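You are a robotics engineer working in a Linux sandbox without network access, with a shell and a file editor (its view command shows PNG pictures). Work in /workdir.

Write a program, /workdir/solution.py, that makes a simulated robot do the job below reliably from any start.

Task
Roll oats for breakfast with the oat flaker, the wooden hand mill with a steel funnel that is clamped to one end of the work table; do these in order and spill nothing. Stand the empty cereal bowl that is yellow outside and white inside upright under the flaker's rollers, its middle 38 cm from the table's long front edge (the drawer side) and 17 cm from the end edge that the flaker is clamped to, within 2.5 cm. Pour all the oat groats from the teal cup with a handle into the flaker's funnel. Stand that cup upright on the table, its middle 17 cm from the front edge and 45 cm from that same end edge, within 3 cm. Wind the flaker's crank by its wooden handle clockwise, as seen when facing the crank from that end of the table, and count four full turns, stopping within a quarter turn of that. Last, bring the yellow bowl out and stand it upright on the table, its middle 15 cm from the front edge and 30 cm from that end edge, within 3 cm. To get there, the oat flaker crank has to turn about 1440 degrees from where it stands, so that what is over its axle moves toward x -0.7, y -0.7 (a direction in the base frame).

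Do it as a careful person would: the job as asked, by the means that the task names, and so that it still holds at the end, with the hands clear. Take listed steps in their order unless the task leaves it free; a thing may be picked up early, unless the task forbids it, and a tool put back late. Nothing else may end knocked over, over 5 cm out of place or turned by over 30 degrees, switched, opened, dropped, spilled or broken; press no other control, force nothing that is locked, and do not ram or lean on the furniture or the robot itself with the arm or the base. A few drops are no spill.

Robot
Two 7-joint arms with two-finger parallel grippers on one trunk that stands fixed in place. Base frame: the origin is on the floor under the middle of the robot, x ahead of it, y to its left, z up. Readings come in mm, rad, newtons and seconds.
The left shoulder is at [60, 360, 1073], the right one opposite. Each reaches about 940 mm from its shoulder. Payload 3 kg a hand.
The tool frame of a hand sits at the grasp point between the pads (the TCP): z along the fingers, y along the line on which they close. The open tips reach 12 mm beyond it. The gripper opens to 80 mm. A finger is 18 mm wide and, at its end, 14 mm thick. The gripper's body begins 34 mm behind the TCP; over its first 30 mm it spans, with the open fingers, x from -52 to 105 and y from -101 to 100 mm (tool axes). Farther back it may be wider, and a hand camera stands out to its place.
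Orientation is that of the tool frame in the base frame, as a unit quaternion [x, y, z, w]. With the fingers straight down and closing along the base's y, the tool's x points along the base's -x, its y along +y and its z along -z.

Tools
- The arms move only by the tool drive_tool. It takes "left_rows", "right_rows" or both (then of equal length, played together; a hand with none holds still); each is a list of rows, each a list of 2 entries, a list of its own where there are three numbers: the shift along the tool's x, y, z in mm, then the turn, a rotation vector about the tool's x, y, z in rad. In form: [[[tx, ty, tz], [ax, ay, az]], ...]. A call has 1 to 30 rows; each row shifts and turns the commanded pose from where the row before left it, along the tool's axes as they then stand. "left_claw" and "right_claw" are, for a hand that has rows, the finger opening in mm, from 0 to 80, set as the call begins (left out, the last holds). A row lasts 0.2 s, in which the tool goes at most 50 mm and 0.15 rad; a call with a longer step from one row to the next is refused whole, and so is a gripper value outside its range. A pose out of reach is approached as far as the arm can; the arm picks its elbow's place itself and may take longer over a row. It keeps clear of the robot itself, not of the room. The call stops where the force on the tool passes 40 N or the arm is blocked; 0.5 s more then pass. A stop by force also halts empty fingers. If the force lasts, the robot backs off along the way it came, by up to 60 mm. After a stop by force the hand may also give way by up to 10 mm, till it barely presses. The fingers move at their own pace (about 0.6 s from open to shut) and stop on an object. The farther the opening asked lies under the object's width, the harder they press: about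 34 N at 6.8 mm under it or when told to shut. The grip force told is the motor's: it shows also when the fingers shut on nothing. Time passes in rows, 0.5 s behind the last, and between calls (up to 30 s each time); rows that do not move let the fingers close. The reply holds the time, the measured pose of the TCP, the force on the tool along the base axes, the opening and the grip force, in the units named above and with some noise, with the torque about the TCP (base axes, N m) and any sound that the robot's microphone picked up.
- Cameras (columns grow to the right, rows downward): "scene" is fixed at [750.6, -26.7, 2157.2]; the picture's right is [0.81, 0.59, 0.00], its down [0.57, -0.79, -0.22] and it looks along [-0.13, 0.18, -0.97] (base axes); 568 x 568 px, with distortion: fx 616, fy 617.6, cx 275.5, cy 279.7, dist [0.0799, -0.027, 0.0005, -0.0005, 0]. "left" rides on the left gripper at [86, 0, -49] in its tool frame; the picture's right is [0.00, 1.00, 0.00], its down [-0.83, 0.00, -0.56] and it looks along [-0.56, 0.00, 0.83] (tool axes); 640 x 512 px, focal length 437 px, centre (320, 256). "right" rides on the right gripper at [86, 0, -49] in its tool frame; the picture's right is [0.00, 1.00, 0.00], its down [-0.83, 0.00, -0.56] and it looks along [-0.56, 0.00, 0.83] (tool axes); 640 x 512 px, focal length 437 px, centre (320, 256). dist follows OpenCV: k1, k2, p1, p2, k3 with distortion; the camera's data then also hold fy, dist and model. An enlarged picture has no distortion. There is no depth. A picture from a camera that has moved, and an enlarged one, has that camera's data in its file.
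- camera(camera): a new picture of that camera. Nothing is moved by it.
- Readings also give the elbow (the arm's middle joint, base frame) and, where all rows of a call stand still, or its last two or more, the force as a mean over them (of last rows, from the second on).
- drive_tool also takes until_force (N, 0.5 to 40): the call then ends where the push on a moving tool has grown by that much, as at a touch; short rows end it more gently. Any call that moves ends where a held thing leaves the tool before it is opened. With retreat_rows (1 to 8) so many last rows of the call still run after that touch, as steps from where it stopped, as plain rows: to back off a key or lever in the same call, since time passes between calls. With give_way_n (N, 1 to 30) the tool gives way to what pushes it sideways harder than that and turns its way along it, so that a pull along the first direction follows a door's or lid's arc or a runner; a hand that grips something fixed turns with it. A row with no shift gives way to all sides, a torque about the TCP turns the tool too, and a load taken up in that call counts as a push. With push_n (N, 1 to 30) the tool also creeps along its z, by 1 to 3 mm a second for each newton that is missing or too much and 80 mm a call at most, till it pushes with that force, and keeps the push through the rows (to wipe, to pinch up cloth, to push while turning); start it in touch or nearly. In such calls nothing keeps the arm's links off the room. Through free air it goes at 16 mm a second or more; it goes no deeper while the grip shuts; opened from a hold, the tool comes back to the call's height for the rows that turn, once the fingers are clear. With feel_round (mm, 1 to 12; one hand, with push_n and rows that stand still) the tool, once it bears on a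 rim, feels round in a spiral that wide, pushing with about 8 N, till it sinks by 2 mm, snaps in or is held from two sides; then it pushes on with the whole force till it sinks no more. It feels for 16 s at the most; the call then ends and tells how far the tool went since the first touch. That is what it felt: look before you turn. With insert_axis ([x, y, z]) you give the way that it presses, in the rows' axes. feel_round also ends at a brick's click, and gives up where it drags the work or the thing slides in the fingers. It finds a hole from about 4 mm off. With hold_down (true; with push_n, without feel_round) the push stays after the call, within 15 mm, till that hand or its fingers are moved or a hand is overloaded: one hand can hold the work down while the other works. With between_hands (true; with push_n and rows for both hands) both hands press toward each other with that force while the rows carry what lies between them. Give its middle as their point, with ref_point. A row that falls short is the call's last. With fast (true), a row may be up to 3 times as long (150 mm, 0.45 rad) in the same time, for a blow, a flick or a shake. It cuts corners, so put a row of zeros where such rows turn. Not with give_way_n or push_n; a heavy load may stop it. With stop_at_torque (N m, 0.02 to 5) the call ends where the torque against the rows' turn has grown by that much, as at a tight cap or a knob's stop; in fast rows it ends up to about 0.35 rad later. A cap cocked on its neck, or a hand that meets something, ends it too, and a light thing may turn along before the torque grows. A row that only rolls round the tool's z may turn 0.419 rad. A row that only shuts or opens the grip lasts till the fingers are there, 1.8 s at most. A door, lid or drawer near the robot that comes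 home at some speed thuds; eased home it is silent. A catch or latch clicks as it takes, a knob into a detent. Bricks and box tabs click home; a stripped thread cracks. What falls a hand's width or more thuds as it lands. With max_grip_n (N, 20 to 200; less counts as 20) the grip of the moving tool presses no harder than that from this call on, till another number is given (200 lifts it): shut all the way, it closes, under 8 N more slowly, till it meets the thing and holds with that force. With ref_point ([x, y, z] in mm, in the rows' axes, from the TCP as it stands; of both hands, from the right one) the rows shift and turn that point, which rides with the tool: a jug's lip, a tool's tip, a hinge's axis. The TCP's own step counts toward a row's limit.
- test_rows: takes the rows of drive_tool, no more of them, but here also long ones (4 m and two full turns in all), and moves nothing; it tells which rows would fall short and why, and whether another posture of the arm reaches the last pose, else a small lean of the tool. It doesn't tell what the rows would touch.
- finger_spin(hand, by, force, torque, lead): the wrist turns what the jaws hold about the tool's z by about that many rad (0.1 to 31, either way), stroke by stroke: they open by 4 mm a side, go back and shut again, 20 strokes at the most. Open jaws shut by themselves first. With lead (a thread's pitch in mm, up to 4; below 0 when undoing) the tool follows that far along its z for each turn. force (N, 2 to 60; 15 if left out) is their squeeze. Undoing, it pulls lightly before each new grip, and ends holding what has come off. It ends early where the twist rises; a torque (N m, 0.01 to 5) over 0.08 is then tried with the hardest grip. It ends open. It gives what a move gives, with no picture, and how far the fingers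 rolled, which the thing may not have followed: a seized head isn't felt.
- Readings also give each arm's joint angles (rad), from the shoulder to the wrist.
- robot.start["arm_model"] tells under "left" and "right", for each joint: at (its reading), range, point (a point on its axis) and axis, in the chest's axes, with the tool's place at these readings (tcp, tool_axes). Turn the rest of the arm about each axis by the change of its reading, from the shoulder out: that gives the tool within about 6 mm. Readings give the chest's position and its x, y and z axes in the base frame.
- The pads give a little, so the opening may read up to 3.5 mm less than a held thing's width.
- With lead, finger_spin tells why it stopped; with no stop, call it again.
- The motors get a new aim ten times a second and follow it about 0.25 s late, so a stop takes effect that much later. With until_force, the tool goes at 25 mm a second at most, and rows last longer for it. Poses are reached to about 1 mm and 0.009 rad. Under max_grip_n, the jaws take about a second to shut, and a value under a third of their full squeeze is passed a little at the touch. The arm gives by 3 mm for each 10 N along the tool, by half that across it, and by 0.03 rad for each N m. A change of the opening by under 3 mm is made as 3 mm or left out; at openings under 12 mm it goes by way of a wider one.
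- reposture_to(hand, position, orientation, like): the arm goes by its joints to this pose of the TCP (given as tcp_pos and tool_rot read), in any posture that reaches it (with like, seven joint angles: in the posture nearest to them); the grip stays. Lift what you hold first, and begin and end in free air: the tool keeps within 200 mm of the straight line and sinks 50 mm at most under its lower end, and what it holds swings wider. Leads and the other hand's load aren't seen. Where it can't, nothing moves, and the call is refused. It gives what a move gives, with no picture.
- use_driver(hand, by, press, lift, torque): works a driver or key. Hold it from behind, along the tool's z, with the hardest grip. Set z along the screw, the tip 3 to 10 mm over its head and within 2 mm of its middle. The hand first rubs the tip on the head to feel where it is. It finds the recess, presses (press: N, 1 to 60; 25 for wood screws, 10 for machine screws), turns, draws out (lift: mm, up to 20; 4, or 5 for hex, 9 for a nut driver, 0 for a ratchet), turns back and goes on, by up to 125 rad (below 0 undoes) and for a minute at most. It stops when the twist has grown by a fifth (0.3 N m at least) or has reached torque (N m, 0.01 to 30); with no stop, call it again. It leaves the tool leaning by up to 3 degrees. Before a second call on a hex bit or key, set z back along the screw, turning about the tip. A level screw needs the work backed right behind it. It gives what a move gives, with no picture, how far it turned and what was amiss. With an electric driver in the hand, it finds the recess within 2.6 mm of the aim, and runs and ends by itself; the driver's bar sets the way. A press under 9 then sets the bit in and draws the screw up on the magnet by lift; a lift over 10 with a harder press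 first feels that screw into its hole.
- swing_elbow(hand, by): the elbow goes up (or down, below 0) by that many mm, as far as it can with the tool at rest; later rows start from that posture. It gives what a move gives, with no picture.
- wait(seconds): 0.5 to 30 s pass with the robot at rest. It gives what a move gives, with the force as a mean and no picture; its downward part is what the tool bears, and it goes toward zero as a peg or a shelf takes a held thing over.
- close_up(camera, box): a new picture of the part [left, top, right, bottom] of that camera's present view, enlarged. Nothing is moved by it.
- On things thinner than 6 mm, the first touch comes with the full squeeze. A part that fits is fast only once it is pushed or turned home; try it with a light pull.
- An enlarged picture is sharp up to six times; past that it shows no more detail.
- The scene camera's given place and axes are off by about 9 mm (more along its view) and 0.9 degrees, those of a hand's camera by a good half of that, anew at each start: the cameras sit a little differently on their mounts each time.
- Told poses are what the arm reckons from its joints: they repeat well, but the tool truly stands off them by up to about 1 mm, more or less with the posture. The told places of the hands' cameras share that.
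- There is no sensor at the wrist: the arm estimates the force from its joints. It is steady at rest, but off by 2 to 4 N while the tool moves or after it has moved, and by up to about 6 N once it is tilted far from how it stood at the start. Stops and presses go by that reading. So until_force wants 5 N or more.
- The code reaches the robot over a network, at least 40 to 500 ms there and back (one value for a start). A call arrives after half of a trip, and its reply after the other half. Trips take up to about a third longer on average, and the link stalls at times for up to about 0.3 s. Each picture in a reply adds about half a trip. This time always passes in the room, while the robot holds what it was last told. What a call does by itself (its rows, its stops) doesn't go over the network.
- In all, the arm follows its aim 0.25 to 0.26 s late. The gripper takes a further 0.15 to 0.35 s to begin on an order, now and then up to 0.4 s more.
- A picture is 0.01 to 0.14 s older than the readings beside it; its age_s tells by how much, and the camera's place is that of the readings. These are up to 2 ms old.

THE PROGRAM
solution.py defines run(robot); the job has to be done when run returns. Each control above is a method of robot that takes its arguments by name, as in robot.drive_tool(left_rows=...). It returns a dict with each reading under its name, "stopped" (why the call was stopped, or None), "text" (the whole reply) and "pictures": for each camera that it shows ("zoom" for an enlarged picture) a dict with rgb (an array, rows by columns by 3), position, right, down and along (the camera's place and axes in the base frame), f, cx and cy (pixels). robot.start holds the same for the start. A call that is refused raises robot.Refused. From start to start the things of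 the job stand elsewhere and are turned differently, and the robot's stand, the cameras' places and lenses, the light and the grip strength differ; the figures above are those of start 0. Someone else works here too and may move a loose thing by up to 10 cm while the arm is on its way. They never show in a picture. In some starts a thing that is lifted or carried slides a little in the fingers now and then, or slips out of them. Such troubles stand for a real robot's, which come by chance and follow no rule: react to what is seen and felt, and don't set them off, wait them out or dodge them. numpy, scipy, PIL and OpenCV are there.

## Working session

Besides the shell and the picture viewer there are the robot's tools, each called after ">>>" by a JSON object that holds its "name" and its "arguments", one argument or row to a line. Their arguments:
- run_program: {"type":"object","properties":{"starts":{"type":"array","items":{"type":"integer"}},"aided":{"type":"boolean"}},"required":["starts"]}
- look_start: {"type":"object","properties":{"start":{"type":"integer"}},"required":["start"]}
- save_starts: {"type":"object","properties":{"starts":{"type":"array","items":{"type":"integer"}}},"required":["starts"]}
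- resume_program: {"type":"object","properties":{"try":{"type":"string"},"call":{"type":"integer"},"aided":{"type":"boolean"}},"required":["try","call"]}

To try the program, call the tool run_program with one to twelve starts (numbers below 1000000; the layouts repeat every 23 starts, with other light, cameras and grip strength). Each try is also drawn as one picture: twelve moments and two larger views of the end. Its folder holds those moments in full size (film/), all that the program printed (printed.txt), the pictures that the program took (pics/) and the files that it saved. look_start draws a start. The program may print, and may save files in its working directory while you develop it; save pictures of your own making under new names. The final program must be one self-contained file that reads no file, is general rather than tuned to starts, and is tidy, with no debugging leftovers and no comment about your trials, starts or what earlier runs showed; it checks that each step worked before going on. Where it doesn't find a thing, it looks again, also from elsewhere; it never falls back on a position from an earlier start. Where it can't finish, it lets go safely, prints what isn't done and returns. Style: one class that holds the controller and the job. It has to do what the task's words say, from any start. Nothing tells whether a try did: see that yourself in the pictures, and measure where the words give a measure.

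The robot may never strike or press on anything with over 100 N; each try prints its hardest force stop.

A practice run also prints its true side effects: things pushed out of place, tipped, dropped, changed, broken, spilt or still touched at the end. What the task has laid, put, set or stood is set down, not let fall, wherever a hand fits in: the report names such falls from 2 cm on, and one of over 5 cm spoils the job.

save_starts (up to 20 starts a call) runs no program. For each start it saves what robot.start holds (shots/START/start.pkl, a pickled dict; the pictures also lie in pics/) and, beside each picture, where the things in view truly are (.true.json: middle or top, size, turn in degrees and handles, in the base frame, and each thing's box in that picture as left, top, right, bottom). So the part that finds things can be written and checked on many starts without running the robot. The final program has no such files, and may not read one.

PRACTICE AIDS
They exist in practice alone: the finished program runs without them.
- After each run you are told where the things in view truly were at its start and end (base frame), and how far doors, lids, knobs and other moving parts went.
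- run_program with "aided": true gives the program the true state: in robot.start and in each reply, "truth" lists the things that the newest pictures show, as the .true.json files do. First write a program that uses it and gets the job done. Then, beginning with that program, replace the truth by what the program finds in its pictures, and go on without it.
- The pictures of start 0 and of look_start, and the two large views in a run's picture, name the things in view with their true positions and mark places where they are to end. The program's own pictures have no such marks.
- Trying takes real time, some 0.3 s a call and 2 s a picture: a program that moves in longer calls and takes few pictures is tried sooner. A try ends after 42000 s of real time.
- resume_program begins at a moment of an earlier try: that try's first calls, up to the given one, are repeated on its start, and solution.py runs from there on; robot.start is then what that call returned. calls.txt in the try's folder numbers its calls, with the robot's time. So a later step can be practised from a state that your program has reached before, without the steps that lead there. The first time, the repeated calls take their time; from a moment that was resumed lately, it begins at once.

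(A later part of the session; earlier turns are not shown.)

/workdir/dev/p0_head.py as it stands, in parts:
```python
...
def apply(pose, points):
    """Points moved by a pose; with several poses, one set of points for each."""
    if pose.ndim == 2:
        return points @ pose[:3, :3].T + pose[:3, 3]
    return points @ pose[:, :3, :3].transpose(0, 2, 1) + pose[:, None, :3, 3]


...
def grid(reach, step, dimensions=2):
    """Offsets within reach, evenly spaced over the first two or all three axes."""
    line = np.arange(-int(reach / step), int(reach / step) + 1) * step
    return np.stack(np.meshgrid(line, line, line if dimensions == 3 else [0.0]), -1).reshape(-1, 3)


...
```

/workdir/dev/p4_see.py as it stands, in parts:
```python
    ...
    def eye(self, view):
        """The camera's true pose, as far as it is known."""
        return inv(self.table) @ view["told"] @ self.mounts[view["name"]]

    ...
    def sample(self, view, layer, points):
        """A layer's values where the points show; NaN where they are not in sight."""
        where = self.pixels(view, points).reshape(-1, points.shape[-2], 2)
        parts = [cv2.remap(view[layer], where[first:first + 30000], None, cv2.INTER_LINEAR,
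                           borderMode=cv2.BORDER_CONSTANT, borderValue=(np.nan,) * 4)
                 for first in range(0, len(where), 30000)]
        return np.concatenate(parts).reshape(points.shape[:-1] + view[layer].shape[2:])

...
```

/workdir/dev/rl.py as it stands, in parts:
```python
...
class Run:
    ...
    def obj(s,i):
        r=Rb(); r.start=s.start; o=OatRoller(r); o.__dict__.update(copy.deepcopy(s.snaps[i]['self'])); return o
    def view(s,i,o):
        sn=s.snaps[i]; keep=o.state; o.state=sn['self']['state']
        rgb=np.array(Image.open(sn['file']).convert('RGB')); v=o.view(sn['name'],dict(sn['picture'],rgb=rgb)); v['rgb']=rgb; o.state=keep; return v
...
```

```bash
cd /workdir; cat dev/p5_job.py
```

```text
    # ---- Looking about ----

    def look_at(self, hand, target, distance, slopes, headings=range(0, 360, 45)):
        """Point a hand's camera at a target from where the arm does so with ease. Returns a list
        with the view, or an empty one."""
        options = []
        for slope, ahead, roll in product(slopes, headings, range(0, 360, 60)):
            along = np.cos(slope * DEG) * level(ahead * DEG) - np.sin(slope * DEG) * UP
            eye = aim(target - along * distance, along, level((ahead - 90) * DEG)) @ turn(UP, roll * DEG)
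            options.append(dict(pose=eye @ inv(CAMERA)))
        for plan in self.plans_from(hand, options)[:4]:
            if self.travel(hand, plan["first"]):
                return [self.view(hand)]
        return []

    def glances(self, target):
        """Views of the table round a target: one more, from another place, whenever it is asked for."""
        self.rest()
        yield self.view("scene")
        for offset, hand in product((0 * U, 200 * U, 150 * V, -150 * V), HANDS):
            self.rest(HANDS[1 - HANDS.index(hand)])
            yield from self.look_at(hand, target + offset, 560, (60, 75, 90))

    def look_at_crank(self):
        """A view of the crank from the table's end, as a list with the view or an empty one."""
        for hand in HANDS[::-1]:
            views = self.look_at(hand, self.flaker + HUB_FACE, 220, (0, 12, 24), (-20, 0, 20))
            if views:
                return views
        return []

    def shun(self, views):
        """See to it that the next looks are taken from elsewhere than these, which were in vain."""
        for view in views:
            if view["name"] in HANDS:
                self.shunned[view["name"]].append(view["joints"])

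    def survey(self):
        """Find the flaker and the table's edges, and with them the errors of the cameras' places.
        A doubtful fit is tried again; as poor pictures may be the cause, less is asked each time."""
        first = self.view("scene", self.robot.start["pictures"]["scene"])
        for attempt, view in enumerate(chain([first], self.glances(self.flaker))):
            guess = self.table
            for place in [place for score, place in self.find_funnel(view, self.flaker, 480) if score > 0.4]:
                self.table = guess @ shift(place - self.flaker)
                views = [self.find_pads(hand) for hand in HANDS]
                if self.survey_from_near(views) > max(GOOD_FIT - 0.06 * attempt, POOR_FIT):
                    return
                self.shun(views[2:])
                self.rest()
                self.table, self.flaker = guess, FLAKER_SEAT.copy()
                self.mounts = dict.fromkeys(self.mounts, np.eye(4))
        raise RuntimeError("the flaker and the table's edges are not to be made out")

    def survey_from_near(self, views):
        """Add looks at what may be the flaker and at the table's corner. Returns how well all fits."""
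        self.rest("right")
        views += self.look_at("left", self.flaker + UP * FUNNEL_TOP, 320, (66, 78, 90))
        found = self.find_funnel(views[-1], self.flaker, 100)
        if not found or found[0][0] < 0.5:
            return 0
        self.table = self.table @ shift(found[0][1] - self.flaker)
        self.rest("left")
        views.append(self.view("scene"))
        self.aim_by_funnel(views[-1])
        views += self.look_at("right", np.array([180, 140, 0]), 560, (60, 75, 90))
        self.rest("right")
        if self.find_heading(views) < POOR_FIT:
            return 0
        views += self.look_at_crank()
        return self.adjust(views)

    def locate(self):
        """Find where the bowl and the cup stand now."""
        missing = list(RADIUS)
        for view in self.glances(WORK_MIDDLE):
            missing = [kind for kind in missing if not self.sight(view, kind, shift(WORK_MIDDLE), 400)]
            if not missing:
                return self.rest()
        raise RuntimeError(f"the {missing[0]} is not to be seen standing on the table")

    def sight(self, view, kind, near, reach, least=0.6):
        """Note where a view shows a thing, and return whether it does. A hand's camera sees more
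        exactly than the scene's, which counts only where it shows that the thing has moved."""
        pose, score = self.search(view, kind, near, reach, least)
        if score < 0.55:
            return False
        if kind == "cup":
            pose = self.handle_heading(view, pose)
        if view["name"] == "scene":
            before, self.from_afar[kind] = self.from_afar.get(kind), pose
            if before is not None and (apart(kind, pose, before) < 7 or apart(kind, pose, self.things[kind]) < 12):
                return True
        self.things[kind] = pose
        return True

    # ---- Handling the bowl and the cup ----

    def grasp(self, hand, kind):
        """Shut the fingers. Returns whether they hold something as wide as the thing."""
        self.set_fingers(hand, SHUT[kind])
        return self.holds(hand, kind)

    def holds(self, hand, kind):
        return not self.empty(hand, kind) and abs(self.width(hand) - WIDTH[kind]) < 7

    def empty(self, hand, kind):
        """Whether the fingers have shut on nothing."""
        return self.width(hand) < SHUT[kind] + 1.2

    def withdraw(self, hand, kind):
        """Let go and draw the hand back along its fingers. Fingers that have lost the thing stay
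        as they are, as they may be inside it."""
        if not self.empty(hand, kind):
            self.set_fingers(hand, OPENING[kind])
        self.held = None
        self.command[hand] = self.read_pose(hand)
        self.move(hand, [self.commanded(hand) @ shift(-STANDOFF * UP)], step=18)

    def take(self, plan, kind):
        """Grasp a thing as planned, looking on the way whether it is still there."""
        hand, planned = plan["hand"], self.things[kind]
        self.set_fingers(hand, OPENING[kind])
        if not self.travel(hand, plan["first"]):
            return False
        for reach, least, back in ((130, 0.6, 45), (30, 0.35, 0)):
            there = self.sight(self.view(hand), kind, self.things[kind], reach, least)
            if not there:
                self.shunned[hand].append(plan["first"])
            if not there or apart(kind, planned, self.things[kind]) > 18:
                self.move(hand, [plan["approach"][0] @ shift(-STANDOFF * UP)])
                return False
            grasp = self.things[kind] @ inv(plan["grip"])
            way = [grasp @ shift(-45 * UP), grasp @ shift(-back * UP)]
            if not self.move(hand, way, step=15, **({} if back else dict(until_force=10))):
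                self.withdraw(hand, kind)
                return False
        if not self.grasp(hand, kind):
            self.withdraw(hand, kind)
            return False
        self.held = hand, kind, inv(self.pose(hand)) @ self.things[kind]
        return True

    def lift(self):
        """Lift the held thing off the table. Returns whether it is still in the fingers."""
        hand, kind, _ = self.held
        self.move(hand, [shift(UP * CARRY_HEIGHT) @ self.commanded(hand)], step=10)
        if self.empty(hand, kind):
            self.withdraw(hand, kind)
        return self.held is not None

    def set_down(self, spots):
        """Carry the held thing to the best of the spots, or else to a free one, and stand it there."""
        hand, kind, grip = self.held
        for _ in range(3):
            if self.empty(hand, kind):
                return self.withdraw(hand, kind)
            here = self.plans_here(hand, grip=grip)
            plans = self.plan_carry(here, kind, spots) or self.plan_carry(here, kind, self.free_spots(kind))
            if plans and self.carry(plans[0]):
                return
        raise RuntimeError(f"there is no way to set the {kind} down")

    def carry(self, plan):
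        """Carry the held thing as planned and stand it down. Returns whether it got there."""
        hand, kind, _ = self.held
        there = self.move(hand, plan["carry"][:-1], step=22, swing=0.08) and not self.empty(hand, kind)
        if there:
            self.lower(plan["spot"])
        return there

    def lower(self, spot):
        """Lower the held thing onto a spot by touch, as it may have slid, let go and see where it stands."""
        hand, kind, grip = self.held
        for force in (6, 9, 12):
            self.move(hand, [shift(-UP * 20) @ spot @ inv(grip)], step=3, until_force=force)
            if (self.pose(hand) @ grip)[2, 3] < 4 or self.empty(hand, kind):
                break
        self.things[kind] = upright(self.pose(hand) @ grip)
        self.withdraw(hand, kind)
        self.sight(self.view(hand), kind, self.things[kind], 50)

    def transfer(self, kind, spots):
        """Move a thing to one of the spots. Returns whether either hand has a way to try it."""
        plan = self.best_plan(lambda hand: self.plan_carry(self.plan_pick(hand, kind), kind, spots))
        if plan and self.take(plan, kind) and self.lift():
            self.set_down(spots)
        return plan is not None

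    def off_place(self, kind, place):
        return norm(apply(self.things[kind], CUP_MIDDLE * (kind == "cup")) - place)

    def stand(self, kind, place, within=10.0):
        """See to it that a thing stands at a place. What is in the way is moved aside, and what
        no hand can bring there at once goes by way of a free spot."""
        other = "cup" if kind == "bowl" else "bowl"
        for attempt in range(ATTEMPTS + 1):
            self.locate()
            if self.off_place(kind, place) < (within if attempt < 2 else 1.5 * within):
                return
            if attempt < ATTEMPTS and not self.transfer(kind, spots_at(kind, place)):
                here = self.things[kind][:3, 3]
                near = min(self.off_place(other, here), self.off_place(other, place)) < 170
                if not (near and self.transfer(other, self.free_spots(other, shun=[(here, 170), (place, 170)]))
                        or self.transfer(kind, self.free_spots(kind, shun=[(here, 50)]))):
                    break
        raise RuntimeError(f"the {kind} could not be brought to its place")

    def stand_bowl_under(self):
        self.stand("bowl", BOWL_UNDER_ROLLERS, within=6.5)

    # ---- Pouring ----

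    def pour(self):
        """Empty the cup into the funnel and stand it down again. If it cannot well be poured
        from where it stands, it is first stood where it can."""
        ends = spots_at("cup", CUP_PLACE) + self.free_spots("cup", cost=1.5)
        spots = []
        for attempt in range(ATTEMPTS):
            self.stand_bowl_under()
            plan = self.best_plan(lambda hand: self.plan_carry(
                self.plan_tip(self.plan_raise(self.plan_pick(hand, "cup", True))), "cup", ends))
            if plan is None or (plan["cost"] > EASY + 1 and attempt < 4):
                cup, spots = self.things["cup"], spots or self.pouring_spots()
                if all(apart("cup", cup, spot) > 20 for _, spot in spots) and self.transfer("cup", spots):
                    continue
                if plan is None and self.transfer("cup", self.free_spots("cup", shun=[(cup[:3, 3], 50)])):
                    continue
            if plan is None:
                break
            if not self.take(plan, "cup"):
                continue
            seat = self.rim_steps()
            if self.lift():
                emptied = self.bring_up(seat, ends) and self.tip_out(seat)
                self.set_down(ends if emptied else spots or self.pouring_spots())
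                if emptied:
                    return
        raise RuntimeError("the cup could not be emptied into the funnel")

    def sits_well(self, seat):
        """Whether the cup is still in the fingers, and about as it sat when it was grasped."""
        return self.holds(self.held[0], "cup") and self.slide(seat) < MOST_SLIDE

    def bring_up(self, seat, ends):
        """Raise the held cup over the funnel, to where it can be tipped. Returns whether it is there."""
        hand, _, grip = self.held
        plans = self.plan_carry(self.plan_tip(self.plan_raise(self.plans_here(hand, grip=grip))), "cup", ends)
        return bool(plans) and self.sits_well(seat) and self.move(hand, plans[0]["raise"], step=8, swing=0.05)

    def tip_out(self, seat):
        """Tip the cup over the funnel; while single groats still show in it, tip it again and further.
        Returns whether it is empty."""
        hand, _, grip = self.held
        left = 1.0
        for tilt in POUR_TILT + np.array([0, 12, 0]) * DEG:
            if left < 0.001 or not self.sits_well(seat):
                break
            plans = self.plan_tip(self.plans_here(hand, grip=grip), tilt)
            plan = next((plan for plan in plans if self.follows(hand, plan["tip"])), None)
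            if plan:
                left = min(left, self.tip(plan, tilt))
        return left < 0.04

    def tip(self, plan, tilt):
        """Tip the cup as planned, look into it and right it. Returns the share of groats that showed."""
        hand, _, grip = self.held

        def tilted(start, end):
            return [self.pouring_pose(*plan["lip"], part) @ inv(grip)
                    for part in np.linspace(start, end, int(abs(end - start) / (5 * DEG)) + 2)]

        if not (self.move(hand, tilted(0, 70 * DEG), step=12) and
                self.move(hand, tilted(70 * DEG, tilt), swing=0.03)):
            self.move(hand, [plan["upright"]], step=12, swing=0.08)
            return 1.0
        self.state.update(self.robot.wait(seconds=2))
        self.move(hand, tilted(tilt, 80 * DEG))
        left = self.groats_in(self.view(hand), self.pose(hand) @ grip) if self.holds(hand, "cup") else 1.0
        self.move(hand, tilted(80 * DEG, 0) + [plan["upright"]])
        return left

    # ---- Winding ----

    def see_crank(self):
        """Look how the crank stands, counting whole turns as they are known."""
        for _ in range(4):
            self.rest()
            for view in self.look_at_crank():
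                angle, score = self.find_crank(view)
                if score > 0.5:
                    self.crank_angle = angle
                    return
                self.shun([view])
        raise RuntimeError("the crank is not to be seen")

    def bowl_stays(self):
        """Look whether the bowl, as far as it shows, is still under the rollers."""
        self.sight(self.view("scene"), "bowl", self.things["bowl"], 120)
        return self.off_place("bowl", BOWL_UNDER_ROLLERS) < 10

    def wind(self):
        """Wind the crank by its turns, taking the handle anew for each stroke."""
        self.see_crank()
        goal = self.crank_angle + CRANK_TURNS * 2 * np.pi
        for _ in range(2 * ATTEMPTS):
            self.stand_bowl_under()
            plan = self.best_plan(lambda hand: self.plan_crank(hand, goal))
            if plan is None:
                break
            hand = plan["hand"]
            self.set_fingers(hand, OPENING["crank"])
            if not self.travel(hand, plan["first"]):
                continue
            if self.move(hand, plan["approach"], step=15, give=7):
                self.strokes(hand, plan["holds"][0], goal)
            self.withdraw(hand, "crank")
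            self.see_crank()
            if self.crank_angle > goal - 25 * DEG:
                return
        raise RuntimeError("the crank could not be wound all the way")

    def strokes(self, hand, hold, goal):
        """Wind on towards the goal for as long as this hand can and the bowl stays under the rollers.
        Then roll the open fingers round the handle till there is room behind them."""
        while self.crank_angle < goal - 10 * DEG:
            plans = self.plan_strokes(self.plans_here(hand, holds=[hold]), goal)
            if not plans or not self.bowl_stays():
                break
            hold = plans[0]["holds"][1]
            if not self.stroke(hand, self.crank_stroke(*self.stroke_ends(goal)[:2], *hold)):
                return
        for plan in self.plan_leave(hand)[:1]:
            self.move(hand, plan["leave"][:1], step=15, swing=0.14, give=7)

    def stroke(self, hand, way):
        """Take the handle, wind it along the way and let go. Returns whether all went well."""
        if not (self.move(hand, way[:1], step=15, swing=0.14, give=7) and self.grasp(hand, "crank")):
            return False
        wound = self.move(hand, way[1:], swing=0.14, give=9) and self.holds(hand, "crank")
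        _, aside, up = apply(self.pose(hand), 4 * UP) - self.flaker - CRANK_CENTRE
        self.crank_angle += wrap(np.arctan2(aside, -up) - self.crank_angle)
        self.set_fingers(hand, OPENING["crank"])
        return wound

    # ---- The job ----

    def bring_out(self):
        """Stand the bowl at its last place, and see that the cup still stands at its own."""
        for kind, place in (("cup", CUP_PLACE), ("bowl", BOWL_PLACE)) * 2:
            self.stand(kind, place)

    def let_go(self):
        """Stand down what is still held, on a free spot or else straight below, and draw back."""
        if self.held:
            hand, kind, grip = self.held
            plans = self.plan_carry(self.plans_here(hand, grip=grip), kind, self.free_spots(kind))
            if not (plans and self.carry(plans[0])):
                thing = self.pose(hand) @ grip
                if self.empty(hand, kind):
                    self.withdraw(hand, kind)
                elif min(thing[:2, 3]) > 30 and thing[2, 3] < 120:
                    self.lower(upright(thing))
        if not self.held:
            for hand in HANDS:
                if self.holds(hand, "crank"):
                    self.withdraw(hand, "crank")
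            self.rest()

    def run(self):
        """Do the steps in their order; where one cannot be done, let go and say what is left."""
        steps = [("finding the table and the flaker", self.survey),
                 ("standing the bowl under the rollers", self.stand_bowl_under),
                 ("pouring the groats into the funnel", self.pour),
                 ("standing the cup at its place", lambda: self.stand("cup", CUP_PLACE)),
                 ("winding the crank", self.wind),
                 ("bringing the bowl out", self.bring_out)]
        for index, (_, step) in enumerate(steps):
            try:
                step()
            except (RuntimeError, self.robot.Refused) as trouble:
                print(f"Stopped: {trouble}. Not done: {'; '.join(name for name, _ in steps[index:])}.")
                with suppress(RuntimeError, self.robot.Refused):
                    self.let_go()
                return
        print("Done: the oats are rolled, and the cup and the bowl stand at their places.")


def run(robot):
    OatRoller(robot).run()
```

```bash
cd /workdir; cat dev/p3_move.py; sed -n 66,125p dev/p2_class.py; cat dev/rl.py; cat /tmp/a4.py; cat dev/build.sh dev/sub.py
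```

```text
    # ---- Moving ----

    def read_pose(self, hand):
        """The tool's measured pose in the base frame."""
        pose = shift(self.state[hand + "_tcp_pos"])
        pose[:3, :3] = Rotation.from_quat(self.state[hand + "_tool_rot"]).as_matrix()
        return pose

    def pose(self, hand):
        return inv(self.table) @ self.read_pose(hand)

    def commanded(self, hand):
        return inv(self.table) @ self.command[hand]

    def joints(self, hand):
        return np.array(self.state[hand + "_joint angles"], float)

    def width(self, hand):
        return self.state[hand + "_width"]

    def rows(self, hand, way, step, swing):
        """The rows that lead along a way of tool poses, and the pose after each."""
        poses = [self.commanded(hand)]
        for end in way:
            poses += [pose[0] for pose in steps_between(poses[-1][None], end[None], step, swing)]
        moves = [inv(before) @ after for before, after in zip(poses, poses[1:])]
        return [[move[:3, 3].tolist(), Rotation.from_matrix(move[:3, :3]).as_rotvec().tolist()]
                for move in moves], poses[1:]

    def move(self, hand, way, step=30.0, swing=0.1, give=5.0, **options):
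        """Drive the tool along a way. Returns whether it got to within give of the end."""
        rows, poses = self.rows(hand, way, step, swing)
        for first in range(0, len(rows), 30):
            part = rows[first:first + 30]
            self.state.update(self.robot.drive_tool(**{hand + "_rows": part}, **options))
            self.command[hand] = self.table @ poses[first + len(part) - 1]
            off = inv(self.command[hand]) @ self.read_pose(hand)
            if (self.state["stopped"] or norm(off[:3, 3]) > give
                    or Rotation.from_matrix(off[:3, :3]).magnitude() > 0.01 * give):
                self.command[hand] = self.read_pose(hand)
                return False
        return True

    def set_fingers(self, hand, opening):
        self.state.update(self.robot.drive_tool(**{hand + "_rows": [STILL] * 4, hand + "_claw": opening}))
        if self.state["stopped"]:
            self.command[hand] = self.read_pose(hand)

    def follows(self, hand, way):
        """Whether the arm, as it stands, tells that it can follow this way."""
        rows, _ = self.rows(hand, way, 1000, 2)
        return "fall short" not in self.robot.test_rows(**{hand + "_rows": rows})["text"]

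    def link_costs(self, hand, ends, starts, goals):
        """What the straight ways by the joints from starts to goals cost, as links of a route
        between two ends. Near these the arm may come as close to things as it is there."""
        obstacles, opening = self.obstacles(hand), self.width(hand)
        dense = np.linspace(starts, goals, 24).reshape(-1, 7)
        at_ends, gaps = (self.clearance(hand, joints, obstacles, opening) for joints in (ends, dense))
        end_places, places = (self.forward(hand, joints)[0][:, :3, 3] for joints in (ends, dense))
        wanted = np.minimum((at_ends + norm(places[:, None] - end_places, axis=2) / 5).min(1), 60)
        least = np.minimum(np.maximum(wanted - 30, at_ends.min()), 15) - 3
        cost = np.where(gaps > least, np.maximum(wanted - gaps, 0) / 8, np.inf)
        cost += sum(norm(dense - posture, axis=1) < 0.3 for posture in self.shunned[hand])
        return cost.reshape(24, -1).max(0) + np.abs(goals - starts).max(1)

    def route(self, hand, goal):
        """Postures that lead to a goal on a clear way, or None. The way may lift the hand at either
        end; if that is not enough, it goes by random postures round about."""
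        ends = np.array([self.joints(hand), goal])
        tools = self.forward(hand, ends)[0]
        likely = np.vstack([ends, REST] + [self.track(hand, ends, shift(UP * rise) @ tools, 12, damping=1e-2)[0]
                                           for rise in (100, 200, 320)])
        best, route = np.inf, None
        for count in (0, 300, 300, 300):
            one, other = self.random.choice(likely, (2, count))
            drawn = one + (other - one) * self.random.random((count, 1)) + self.random.normal(0, 0.3, (count, 7))
            nodes = np.vstack([likely, drawn])
            gaps = self.clearance(hand, nodes, self.obstacles(hand))
            nodes = np.vstack([ends, nodes[2:][self.strain(hand, nodes, gaps)[2:] < 4]])
            out, back = (self.link_costs(hand, ends, end[None], nodes) for end in ends)
            to_start, to_goal = np.abs(nodes - ends[:, None]).max(2)
            firsts, seconds = np.transpose(list(product(np.argsort(out + to_goal / 2)[:18],
                                                        np.argsort(back + to_start / 2)[:18])))
            costs = out[firsts] + self.link_costs(hand, ends, nodes[firsts], nodes[seconds]) + back[seconds]
            costs += 0.1 * (firsts > 1) + 0.1 * ((seconds > 1) & (seconds != firsts))
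            if costs.min() < best:
                best, route = costs.min(), nodes[[0, firsts[costs.argmin()], seconds[costs.argmin()], 1]]
            if best < to_goal[0] + 2.5:
                break
        return route

    def travel(self, hand, goal):
        """Bring the empty hand into a posture by its joints. Returns whether it got there."""
        route = self.route(hand, goal)
        if route is None:
            self.shunned[hand].append(goal)
            return False
        for start, end in zip(route, route[1:]):
            for joints in np.linspace(start, end, int(np.ceil(np.abs(end - start).max())) + 1)[1:]:
                before = self.joints(hand)
                if not self.reposture(hand, joints):
                    self.shunned[hand] += [joints, goal]
                    if norm(self.joints(hand) - before) > 0.05:
                        self.reposture(hand, before)
                    return False
        return True

    def reposture(self, hand, joints):
        target = self.table @ self.forward(hand, joints[None])[0][0]
        try:
            self.state.update(self.robot.reposture_to(
                hand=hand, position=target[:3, 3].tolist(), like=joints.tolist(),
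                orientation=Rotation.from_matrix(target[:3, :3]).as_quat().tolist()))
        except self.robot.Refused:
            return False
        there = not self.state["stopped"] and norm((self.read_pose(hand) - target)[:3, 3]) < 3
        self.command[hand] = target if there else self.read_pose(hand)
        return there

    def ease_off(self, hand):
        """Shift the hand a little to where it has most room, on a way that brings it no nearer to things."""
        obstacles, opening = self.obstacles(hand), self.width(hand)
        ends = np.array([shift(offset) @ self.commanded(hand) for offset in grid(70, 35, 3)])
        joints = np.tile(self.joints(hand), (len(ends), 1))
        least = min(self.clearance(hand, joints[:1], obstacles, opening)[0] - 1, GOOD_CLEARANCE)
        clear = np.ones(len(ends), bool)
        for targets in steps_between(np.tile(self.commanded(hand), (len(ends), 1, 1)), ends, 10, 1):
            joints, miss = self.track(hand, joints, targets, 3)
            gaps = self.clearance(hand, joints, obstacles, opening)
            clear &= (gaps > least) & (miss < 2)
        if clear.any():
            self.move(hand, [ends[clear][gaps[clear].argmax()]], step=15, until_force=12)

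    def rest(self, *hands):
        """Draw these arms, or both, in and out of the way."""
        for hand in hands or sorted(HANDS, key=lambda hand: -self.pose(hand)[2, 3]):
            for attempt in range(ATTEMPTS):
                if attempt:
                    self.ease_off(hand)
                if np.abs(self.joints(hand) - REST).max() < 0.25 or self.travel(hand, REST):
                    break
            else:
                raise RuntimeError(f"the {hand} arm has no clear way back")
        """Balls that cover the arm, the hand and its load: middles for each posture, and radii."""
        tool, points, axes = self.forward(hand, joints)
        shoulder, upper, elbow, wrist = (points[:, index] for index in (0, 2, 3, 4))
        forearm = axes[:, 4] * np.sign(((wrist - elbow) * axes[:, 4]).sum(1, keepdims=True))
        links = [(shoulder + upper) / 2, upper, elbow]
        links += [wrist - forearm * back for back in (380, 290, 200, 110)]
        links += [wrist + axes[:, 5] * side for side in (-70, 0, 70)]
        fingers = [[0, side * (opening / 2 + out), z, size]
                   for side in (-1, 1) for out, z, size in ((7, 3, 11), (13, -20, 13))]
        balls = np.vstack([HAND_BALLS * [1, 1 if hand == "left" else -1, 1, 1], fingers])
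        middles = [np.stack(links, 1), apply(tool, balls[:, :3])]
        radii = [[85] * 3, [75] * 4, [62] * 3, balls[:, 3]]
        if load is not None:
            middles.append(apply(tool, load[0]))
            radii.append(load[1])
        return np.concatenate(middles, 1), np.concatenate(radii)

    def obstacles(self, hand, ignore=()):
        """What the hand must keep off: boxes, upright cylinders, and balls on the other arm."""
        boxes = ROOM_BOXES + [self.flaker + np.array(box) for box in FLAKER_BOXES]
        axle = self.flaker + CRANK_CENTRE
        if "crank" in ignore:
            boxes.append((axle + [35, -110, -110], axle + [70, 110, 110]))
        else:
            grip = self.crank_point(self.crank_angle)
            boxes.append((np.minimum(axle, grip) - [38, 16, 16], np.maximum(axle, grip) + [70, 16, 16]))
        cylinders = [(*self.flaker[:2], FUNNEL_RADIUS + 1, 260, FUNNEL_TOP)]
        for kind, pose in self.things.items():
            if kind not in ignore:
                cylinders.append((*pose[:2, 3], RADIUS[kind] + 1, 0, HEIGHT[kind]))
                if kind == "cup":
                    cylinders += [(*apply(pose, U * out)[:2], 12, 0, 66) for out in (48, 70)]
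        other = HANDS[1 - HANDS.index(hand)]
        middles, radii = self.body(other, self.joints(other)[None])
        tool, points, axes = (part[0] for part in self.forward(other, self.joints(other)[None]))
        foot = points[1] + np.vstack([np.outer((-65, 0, 65), axes[1]), np.outer((-90, -180), UP)])
        balls = np.vstack([np.c_[middles[0], radii + 15][radii > 50], np.c_[foot, [62] * 5], [*tool[:3, 3], 130]])
        return np.array(boxes, np.float32), np.array(cylinders, np.float32), balls

    def clearance(self, hand, joints, obstacles, opening=80.0, load=None):
        """For each posture, the least gap to the obstacles and to the arm's own foot."""
        middles, radii = self.body(hand, joints, opening, load)
        boxes, cylinders, balls = obstacles
        gap = distances(middles, boxes, cylinders)
        large = radii > 20
        to_other = norm(middles[:, large, None] - balls[:, :3], axis=3) - balls[:, 3]
        gap[:, large] = np.minimum(gap[:, large], to_other.min(2))
        sx, sy, sz = self.shoulder(hand)
        gap[:, 6:] = np.minimum(gap[:, 6:], distances(middles[:, 6:], (), [(sx, sy, 0, -900, sz)]) - 110)
        own = len(radii) - (0 if load is None else len(load[1]))
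        over_table = distances(middles[:, :own], [TABLE_BOX]) - radii[:own]
        return np.minimum((gap - radii).min(1), 1.5 * over_table.min(1))

    def strain(self, hand, joints, gap):
        """How poor postures are: near a joint's end, stretched, folded or near an obstacle."""
        low, high = self.arms[hand]["range"].T
        room = np.minimum(joints - low, high - joints)
        cost = (np.maximum(0.5 - room, 0) ** 2).sum(1) * 10
        cost += np.maximum(1.05 - joints[:, 3], 0) ** 2 * 12 + np.maximum(joints[:, 5] - 2.2, 0) ** 2 * 5
        cost += np.maximum(np.abs(joints[:, [0, 2, 4]]) - 1.3, 0).sum(1) * 0.3
import sys,json,pickle,glob,copy,time,os; sys.path.insert(0,'/workdir/dev')
import numpy as np
from PIL import Image
exec(''.join(open(f'/workdir/dev/{n}.py').read()+'\n' for n in('p0_head','p2_class','p3_move','p4_see','p5_job')))
np.set_printoptions(suppress=True,precision=1,linewidth=220)
class Rb: Refused=Exception
class Run:
    def __init__(s,d):
        s.d=d=d if '/' in d else '/workdir/runs/'+d
        L=pickle.load(open(d+'/log.pkl','rb')); s.__dict__.update(L)
        s.files=sorted(f for f in glob.glob(d+'/pics/*.png') if '/000_' not in f); k=0
        for i,sn in enumerate(s.snaps):
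            if sn.get('given',i in(0,3,6)): sn['file']=f"{d}/pics/000_{sn['name']}.png"
            else:
                sn['file']=s.files[k] if k<len(s.files) else None; k+=1
    def obj(s,i):
        r=Rb(); r.start=s.start; o=OatRoller(r); o.__dict__.update(copy.deepcopy(s.snaps[i]['self'])); return o
    def view(s,i,o):
        sn=s.snaps[i]; keep=o.state; o.state=sn['self']['state']
        rgb=np.array(Image.open(sn['file']).convert('RGB')); v=o.view(sn['name'],dict(sn['picture'],rgb=rgb)); v['rgb']=rgb; o.state=keep; return v
    def true(s,i,o,kind):
        t=s.snaps[i]['truth'][{'bowl':'cereal bowl','cup':'groat scoop'}[kind]]
        P=shift(t['centre'])@turn(UP,(t['yaw']+180)*DEG)@shift([-23.5,0,-35] if kind=='cup' else [0,0,-29.8])
        return inv(o.table)@P
def draw(o,v,sets,sc=2):
    im=cv2.resize(v['rgb'],None,fx=sc,fy=sc,interpolation=cv2.INTER_CUBIC)
    for pts,c in sets:
        for x,y in o.pixels(v,np.array(pts,float)): cv2.circle(im,(int((x+.5)*sc),int((y+.5)*sc)),max(1,sc//2+0),c,-1)
    return im
def sheet(ims,cols,out='/tmp/m.png',w=None):
    h=max(i.shape[0] for i in ims); W=max(i.shape[1] for i in ims)
    S=np.zeros((h*((len(ims)+cols-1)//cols),W*cols,3),np.uint8)
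    for k,i in enumerate(ims): S[k//cols*h:k//cols*h+i.shape[0],k%cols*W:k%cols*W+i.shape[1]]=i
    im=Image.fromarray(S)
    if w: im=im.resize((w,int(w*im.height/im.width)),Image.LANCZOS)
    im.save(out)
ring=level(np.arange(72)*5*DEG)
exec(open('/workdir/dev/rl.py').read())
items=[]
for d in sorted(glob.glob('/workdir/runs/037_*'))+['/workdir/runs/022_start133']:
    R=Run(d)
    idx=[i for i,s in enumerate(R.snaps) if s['by'][0] in('tip','tip_out') and s['name']!='scene'][:1]
    for i in idx:
        o=R.obj(i); v=R.view(i,o); hand,_,grip=o.held; cup=o.pose(hand)@grip
        c=o.pixels(v,apply(cup,UP*70+ring*31)); x0,y0=np.maximum(c.min(0).astype(int)-25,0); x1,y1=c.max(0).astype(int)+25
        rgb=v['rgb'].copy(); im=cv2.resize(rgb[y0:y1,x0:x1],(400,260))
        cv2.putText(im,'%s %.3f'%(d.split('start')[-1],o.groats_in(v,cup)),(5,18),0,.6,(255,0,0),2); items.append(im)
sheet(items,4)
#!/bin/sh
cd /workdir
{ cat dev/p0_head.py dev/p2_class.py; echo; cat dev/p3_move.py; echo; cat dev/p4_see.py dev/p5_job.py; [ "$1" = dev ] && cat dev/p9_log.py; } > solution.py
python -m pyflakes solution.py 2>/dev/null; python -c "import ast;ast.parse(open('solution.py').read())"; wc -l solution.py
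def sub(p,a,b):
    p='/workdir/dev/'+p+'.py'; s=open(p).read(); assert s.count(a)==1,(p,a,s.count(a)); open(p,'w').write(s.replace(a,b))
def between(p,a,b,new):
    p='/workdir/dev/'+p+'.py'; s=open(p).read(); i=s.index(a); j=s.index(b,i) if b else len(s); open(p,'w').write(s[:i]+new+s[j:])
```

```bash
cd /workdir; cat dev/p9_log.py; ls runs | tail -40
```

```text
# ======== dev logging ========
import pickle, sys, time, copy, traceback
np.set_printoptions(suppress=True, precision=1, linewidth=250)
LOG = []
def dprint(*a): LOG.append(' '.join(map(str, a)))
class Proxy:
    def __init__(s, robot):
        s.r = robot; s.start = robot.start; s.Refused = robot.Refused; s.n = 0; s.truth = {}; s.fresh = set(); s.take(robot.start); s.log = []
        s.T = None
        if 'work table' in s.truth:
            s.T = shift(s.truth['work table']['top']) @ turn(UP, -45 * DEG) @ shift([-950, -400, 0])
    def take(s, rep):
        if rep.get('truth') and rep.get('pictures'):
            s.fresh = set()
            for t in rep['truth']: s.truth[t['name']] = t; s.fresh.add(t['name'])
    def __getattr__(s, name):
        f = getattr(s.r, name)
        def call(**k):
            s.n += 1
            try: rep = f(**k)
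            except s.Refused as e:
                dprint(f'   #{s.n} {name} REFUSED {e}'); raise
            s.take(rep)
            s.log.append((s.n, name, k, {a: b for a, b in rep.items() if a not in ('pictures', 'text')}))
            extra = [l for l in rep['text'].split('\n') if not l.startswith(('left', 'right', 'chest', 'time', 'stops so far'))] if name in ('drive_tool', 'reposture_to', 'wait') else []
            if extra: dprint(f"   #{s.n} t{rep.get('time_s')} {name}", ' | '.join(extra)[:230])
            return rep
        return call
def pose_s(P):
    return '(%.1f,%.1f,%.1f h%.0f t%.1f)' % (*P[:3, 3], heading(P[:, 0]) / DEG, np.arccos(min(P[2, 2], 1)) / DEG)
class Dev(OatRoller):
    snaps = []; depth = 0
    def tru(s, kind, P):
        R = s.robot; name = {'bowl': 'cereal bowl', 'cup': 'groat scoop'}[kind]
        if R.T is None or name not in R.truth: return ''
        t = R.truth[name]; c = apply(inv(R.T), np.array(t['centre'], float))
        mine = apply(inv(R.T) @ s.table @ P, np.array([23.5, 0, 35]) if kind == 'cup' else np.array([0, 0, 29.8]))
        return f" TRUE{'' if name in R.fresh else '(old)'} {c} h{wrap((t['yaw'] + 225) * DEG) / DEG:.0f} t{t['tilt']} ERR {mine - c}"
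    def say(s, *a):
        dprint(f"#{s.robot.n} t{s.state['time_s']:.0f}", *a)
    def view(s, name, picture=None):
        given = picture is not None
        picture = picture or s.robot.camera(camera=name)['pictures'][name]
        v = super().view(name, picture)
        d = {k: copy.deepcopy(x) for k, x in s.__dict__.items() if k in ('table', 'flaker', 'mounts', 'things', 'held', 'crank_angle', 'command')}
        d['state'] = {k: x for k, x in s.state.items() if k not in ('pictures', 'text', 'arm_model', 'truth')}
        s.snaps.append(dict(given=given, n=s.robot.n, name=name, by=[sys._getframe(i).f_code.co_name for i in range(1, 5)], self=d, truth=dict(s.robot.truth), fresh=set(s.robot.fresh),
                            picture={k: x for k, x in picture.items() if k != 'rgb'}))
        return v
    def adjust(s, views):
        r = super().adjust(views); out = ''
        if s.robot.T is not None:
            E = inv(s.robot.T) @ s.table; out = f'TABLE ERR {E[:3, 3]} {heading(E[:, 0]) / DEG:.2f} FLAKER ERR {apply(E, s.flaker) - FLAKER_SEAT}'
        s.say('adjust', len(views), '%.2f' % r, s.fits, s.table[:3, 3], '%.2f' % (heading(s.table[:, 0]) / DEG), s.flaker, out); return r
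    def find_pads(s, hand):
        r = super().find_pads(hand); s.say('pads', hand, s.mounts[hand][:3, 3]); return r
    def find_funnel(s, *a):
        r = super().find_funnel(*a); s.say('funnel', a[0]['name'], [(round(float(q), 2), p[:2].tolist()) for q, p in r]); return r
    def search(s, view, kind, *a):
        P, q = super().search(view, kind, *a); s.q = q; s.P = P; return P, q
    def sight(s, view, kind, *a, **k):
        r = super().sight(view, kind, *a, **k)
        P = s.P if kind == 'bowl' or not r else shift(s.P[:3, 3]) @ turn(UP, heading(s.things[kind][:, 0]))
        s.say('sight', view['name'], kind, r, '%.2f' % s.q, pose_s(P), s.tru(kind, P)); return r
    def peek(s, what):
        if s.robot.T is not None and s.held:
            hand, kind, grip = s.held; s.view('scene'); P = s.pose(hand) @ grip
            s.say('held', kind, what, 'w%.1f' % s.width(hand), pose_s(P), s.tru(kind, P))
    def lift(s):
        r = super().lift(); s.peek('lifted')
        if not r: s.say('LOST at lift')
        return r
    def lower(s, spot):
        s.peek('carried'); s.say('lower', 'w%.1f' % s.width(s.held[0])); super().lower(spot)
    def withdraw(s, hand, kind):
        if s.empty(hand, kind): s.say('LOST', kind, pose_s(s.pose(hand)))
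        elif s.held and kind != 'crank':
            z = (s.pose(hand) @ s.held[2])[2, 3]; s.say('release z%.1f' % z, 'SLID' if abs(z) > 6 else '')
        super().withdraw(hand, kind)
    def slide(s, b):
        r = super().slide(b); s.say('slide %.1f' % r, 'SLID' if r > 4 else ''); s.peek('slide'); return r
    def reposture(s, hand, joints):
        q = s.joints(hand); r = super().reposture(hand, joints)
        if not r: s.say('POSTURE', hand, np.round(q, 2).tolist(), np.round(joints, 2).tolist(), np.round(s.joints(hand), 2).tolist())
        return r
    def bowl_stays(s):
        n = len(LOG); r = super().bowl_stays(); line = LOG[n:]; del LOG[n:]; s.bq = line[-1].split()[5:8]
        if not r: s.say('BOWL MOVED', line)
        return r
    def groats_in(s, *a):
        r = super().groats_in(*a); s.say('groats %.3f' % r); return r
    def find_crank(s, v):
        a, q = super().find_crank(v); s.say('crank seen', v['name'], '%.1f %.2f' % (a / DEG, q), s.robot.truth.get('oat flaker crank', {}).get('now')); return a, q
    def best_plan(s, planner):
        t = time.time(); p = super().best_plan(planner)
        s.say('plan', sys._getframe(1).f_code.co_name, p and (p['hand'], round(float(p['cost']), 2), pose_s(p['spot']) if 'spot' in p else np.round(np.array(p['holds']) / DEG).astype(int).tolist()), '%.0fs' % (time.time() - t)); return p
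    def travel(s, hand, goal):
        r = super().travel(hand, goal); e = np.abs(s.joints(hand) - goal).max()
        if not r or e > 0.2: s.say('TRAVEL', hand, r, '%.2f' % e, sys._getframe(1).f_code.co_name)
        return r
    def move(s, hand, way, **k):
        r = super().move(hand, way, **k); by = sys._getframe(1).f_code.co_name
        if not r: s.say('move short' if by == 'lower' else 'MOVE SHORT', by, hand, (s.pose(hand) - way[-1])[:3, 3], s.state[hand + '_wrist_force'], 'w', s.width(hand))
        if by == 'stroke' and len(way) > 1: s.last = f"off {(s.pose(hand) - way[-1])[:3, 3]} F {apply(turn(UP, 45 * DEG), np.array(s.state[hand + '_wrist_force']))} w {s.width(hand)}"
        return r
    def grasp(s, hand, kind):
        r = super().grasp(hand, kind); s.gw = s.width(hand)
        if kind != 'crank' or not r: s.say('grasp', hand, kind, r, s.width(hand), s.state[hand + '_grasp_force'], s.state[hand + '_wrist_force'])
        return r
    def plan_strokes(s, *a, **k):
        t = time.time(); p = super().plan_strokes(*a, **k)
        s.ps = p and '%.1f %s %d %.1fs' % (p[0]['cost'], np.round(p[0]['holds'][1] / DEG), len(p[0]['holds']) - 1, time.time() - t)
        if not p and sys._getframe(1).f_code.co_name == 'strokes': s.say('NO STROKE None')
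        return p
    def route(s, hand, goal):
        t = time.time(); r = super().route(hand, goal)
        if time.process_time() - getattr(s, 'pt', 0) >= 0 and r is not None and s.drew != s.random.bit_generator.state['state']['state']: s.say('ROUTE drawn', hand, np.round(r, 1).tolist())
        s.drew = s.random.bit_generator.state['state']['state']; return r
    drew = np.random.default_rng(0).bit_generator.state['state']['state']
    def stroke(s, *a):
        s.last = ''; r = super().stroke(*a); s.say('stroke', r, '%.1f' % (s.crank_angle / DEG), getattr(s, 'gw', 0), s.last, s.ps, 'bowl', *s.bq[1:2]); return r
    def tip_out(s, *a):
        r = super().tip_out(*a); s.say('tip_out', r); return r
    def follows(s, *a):
        r = super().follows(*a)
        if not r: s.say('NOT FOLLOWED')
        return r
def run(robot):
    t = time.time(); R = Proxy(robot); o = Dev(R)
    try: o.run()
    except Exception: print(traceback.format_exc())
    o.say('end', '%.0fs real' % (time.time() - t))
    open('dev.txt', 'w').write('\n'.join(LOG) + '\n')
    pickle.dump(dict(snaps=o.snaps, log=R.log, T=R.T, start={k: x for k, x in robot.start.items() if k != 'pictures'}), open('log.pkl', 'wb'))
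023_start133
024_start133
025_start133
026_start207
026_start208
026_start209
026_start210
026_start211
026_start212
026_start213
026_start214
026_start215
026_start216
026_start217
026_start218
027_start216
028_start1001
028_start1002
028_start1003
028_start1004
028_start1005
028_start1006
028_start1007
028_start1008
028_start1009
028_start1010
028_start1011
028_start216
037_start2008
037_start2021
037_start2048
037_start2064
037_start2083
037_start2111
037_start2113
037_start2128
037_start2144
037_start2149
037_start2153
037_start216
```

```bash
cd /workdir; cat > /tmp/wb1.py <<'E'
exec(open('/workdir/dev/rl.py').read())
np.set_printoptions(precision=2)
import sys
top=(np.array([200,180,0])+grid(160,8))
for d in sorted(glob.glob('/workdir/runs/037_*'))+['/workdir/runs/022_start133']:
    R=Run(d)
    out={}
    n=[i for i,s in enumerate(R.snaps) if 'locate' in s['by']][0]
    o=R.obj(n)
    for i in range(n+1):
        v=R.view(i,o)
        c=o.sample(v,'colour',top); ok=np.isfinite(c).all(1)
        loc=apply(inv(o.eye(v)),top); ok&=loc[:,2]>50
        if ok.sum()>20:
            m=np.median(c[ok]-c[ok][:,1:2],0)
            out.setdefault(v['name'],[]).append((R.snaps[i]['by'][0][:6],int(ok.sum()),round(float(m[0]),2),round(float(m[2]),2)))
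    print(d[-10:]); 
    for k,x in out.items(): print('   ',k,x)
E
OMP_NUM_THREADS=1 python /tmp/wb1.py
```

```text
_start2008
    scene [('survey', 1681, 0.28, -0.5), ('survey', 1681, 0.35, -0.54), ('glance', 1681, 0.35, -0.54)]
    right [('find_p', 1678, 0.19, -0.49), ('find_p', 1678, 0.19, -0.49), ('find_p', 1678, 0.19, -0.49), ('look_a', 1668, 0.19, -0.5)]
    left [('find_p', 1681, 0.21, -0.49), ('find_p', 1681, 0.21, -0.49), ('find_p', 1681, 0.21, -0.49), ('look_a', 941, 0.35, -0.54), ('look_a', 1657, 0.26, -0.49)]
_start2021
    scene [('survey', 1681, 0.19, -0.45), ('survey', 1681, 0.2, -0.46), ('glance', 1681, 0.21, -0.46)]
    right [('find_p', 1681, 0.19, -0.49), ('find_p', 1681, 0.21, -0.49), ('find_p', 1681, 0.21, -0.49), ('look_a', 1681, 0.22, -0.49)]
    left [('find_p', 1681, 0.32, -0.55), ('find_p', 1681, 0.32, -0.55), ('find_p', 1681, 0.32, -0.54), ('look_a', 1022, 0.35, -0.53), ('look_a', 1655, 0.34, -0.52)]
_start2048
    scene [('survey', 1681, 0.21, -0.37), ('survey', 1681, 0.25, -0.38), ('glance', 1681, 0.25, -0.38)]
    right [('find_p', 1636, 0.08, -0.33), ('find_p', 1636, 0.08, -0.33), ('find_p', 1636, 0.08, -0.33), ('look_a', 1636, 0.09, -0.34)]
    left [('find_p', 1621, 0.22, -0.39), ('find_p', 1621, 0.22, -0.39), ('find_p', 1621, 0.22, -0.39), ('look_a', 992, 0.3, -0.43), ('look_a', 1648, 0.27, -0.42)]
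_start2064
    scene [('survey', 1681, 0.21, -0.48), ('survey', 1681, 0.3, -0.51), ('glance', 1681, 0.29, -0.51)]
    right [('find_p', 1681, 0.41, -0.63), ('find_p', 1681, 0.41, -0.63), ('find_p', 1681, 0.4, -0.63), ('look_a', 1681, 0.36, -0.64)]
    left [('find_p', 1681, 0.23, -0.52), ('find_p', 1681, 0.23, -0.52), ('find_p', 1681, 0.23, -0.52), ('look_a', 922, 0.38, -0.57), ('look_a', 1640, 0.3, -0.53)]
_start2083
    scene [('survey', 1681, 0.28, -0.47), ('survey', 1681, 0.28, -0.46), ('glance', 1681, 0.28, -0.46)]
    right [('find_p', 1645, 0.19, -0.46), ('find_p', 1645, 0.18, -0.46), ('find_p', 1645, 0.19, -0.46), ('look_a', 1681, 0.19, -0.47)]
    left [('find_p', 1681, 0.22, -0.44), ('find_p', 1681, 0.22, -0.44), ('find_p', 1681, 0.22, -0.44), ('look_a', 1093, 0.32, -0.45), ('look_a', 1650, 0.24, -0.42)]
_start2111
    scene [('survey', 1681, 0.28, -0.47), ('survey', 1681, 0.28, -0.47), ('glance', 1681, 0.28, -0.47)]
    right [('find_p', 1681, 0.22, -0.47), ('find_p', 1681, 0.22, -0.47), ('find_p', 1681, 0.22, -0.47), ('look_a', 1655, 0.21, -0.47)]
    left [('find_p', 1681, 0.14, -0.41), ('find_p', 1681, 0.14, -0.41), ('find_p', 1681, 0.14, -0.41), ('look_a', 1264, 0.13, -0.34), ('look_a', 1648, 0.16, -0.36)]
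_start2113
    scene [('survey', 1681, 0.2, -0.44), ('survey', 1681, 0.21, -0.45), ('glance', 1681, 0.21, -0.45)]
    right [('find_p', 1681, 0.21, -0.47), ('find_p', 1681, 0.21, -0.47), ('find_p', 1681, 0.21, -0.47), ('look_a', 1642, 0.22, -0.47)]
    left [('find_p', 1681, 0.22, -0.44), ('find_p', 1681, 0.22, -0.44), ('find_p', 1681, 0.22, -0.44), ('look_a', 1053, 0.25, -0.43), ('look_a', 1646, 0.22, -0.41)]
_start2128
    scene [('survey', 1681, 0.23, -0.45), ('survey', 1681, 0.24, -0.46), ('glance', 1681, 0.24, -0.45)]
    right [('find_p', 1681, 0.22, -0.46), ('find_p', 1681, 0.22, -0.46), ('find_p', 1681, 0.22, -0.46), ('look_a', 1681, 0.23, -0.46)]
    left [('find_p', 1681, 0.15, -0.42), ('find_p', 1681, 0.15, -0.42), ('find_p', 1681, 0.15, -0.42), ('look_a', 1025, 0.17, -0.4), ('look_a', 1648, 0.14, -0.38)]
_start2144
    scene [('survey', 1681, 0.13, -0.35), ('survey', 1681, 0.16, -0.37), ('glance', 1681, 0.16, -0.37)]
    right [('find_p', 1660, 0.16, -0.41), ('find_p', 1660, 0.16, -0.41), ('find_p', 1660, 0.17, -0.41), ('look_a', 1629, 0.17, -0.42)]
    left [('find_p', 1680, 0.17, -0.38), ('find_p', 1680, 0.17, -0.38), ('find_p', 1680, 0.17, -0.38), ('look_a', 1036, 0.26, -0.39), ('look_a', 1657, 0.16, -0.32)]
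_start2149
    scene [('survey', 1681, 0.22, -0.47), ('survey', 1681, 0.22, -0.47), ('glance', 1681, 0.22, -0.47)]
    right [('find_p', 1681, 0.21, -0.5), ('find_p', 1681, 0.21, -0.5), ('find_p', 1681, 0.21, -0.5), ('look_a', 1665, 0.21, -0.49)]
    left [('find_p', 1681, 0.28, -0.51), ('find_p', 1681, 0.28, -0.51), ('find_p', 1681, 0.28, -0.51), ('look_a', 1338, 0.26, -0.45), ('look_a', 1642, 0.26, -0.45)]
_start2153
    scene [('survey', 1681, 0.27, -0.5), ('survey', 1681, 0.29, -0.5), ('glance', 1681, 0.28, -0.5)]
    right [('find_p', 1681, 0.19, -0.44), ('find_p', 1681, 0.19, -0.44), ('find_p', 1681, 0.19, -0.44), ('look_a', 1681, 0.19, -0.43)]
    left [('find_p', 1681, 0.22, -0.46), ('find_p', 1681, 0.22, -0.46), ('find_p', 1681, 0.22, -0.46), ('look_a', 1205, 0.2, -0.39), ('look_a', 1291, 0.24, -0.44)]
7_start216
    scene [('survey', 1681, 0.22, -0.41), ('survey', 1681, 0.27, -0.44), ('glance', 1681, 0.27, -0.44)]
    right [('find_p', 1667, 0.2, -0.43), ('find_p', 1667, 0.2, -0.43), ('find_p', 1667, 0.2, -0.42), ('look_a', 1681, 0.21, -0.44)]
    left [('find_p', 1613, 0.19, -0.4), ('find_p', 1613, 0.17, -0.39), ('find_p', 1613, 0.19, -0.39), ('look_a', 1046, 0.29, -0.43), ('look_a', 1649, 0.22, -0.4)]
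2_start133
    right [('survey', 1681, 0.2, -0.42), ('survey', 1681, 0.2, -0.42), ('survey', 1681, 0.2, -0.42), ('look_a', 1681, 0.2, -0.41)]
    left [('survey', 1681, 0.16, -0.4), ('survey', 1681, 0.16, -0.4), ('survey', 1681, 0.16, -0.4), ('look_a', 1200, 0.14, -0.32), ('look_a', 1662, 0.17, -0.36)]
    scene [('survey', 1681, 0.18, -0.39), ('survey', 1681, 0.18, -0.4), ('glance', 1681, 0.18, -0.4)]
```

```bash
cd /workdir; OMP_NUM_THREADS=1 python /tmp/a4.py
```

```text
(no output)
```

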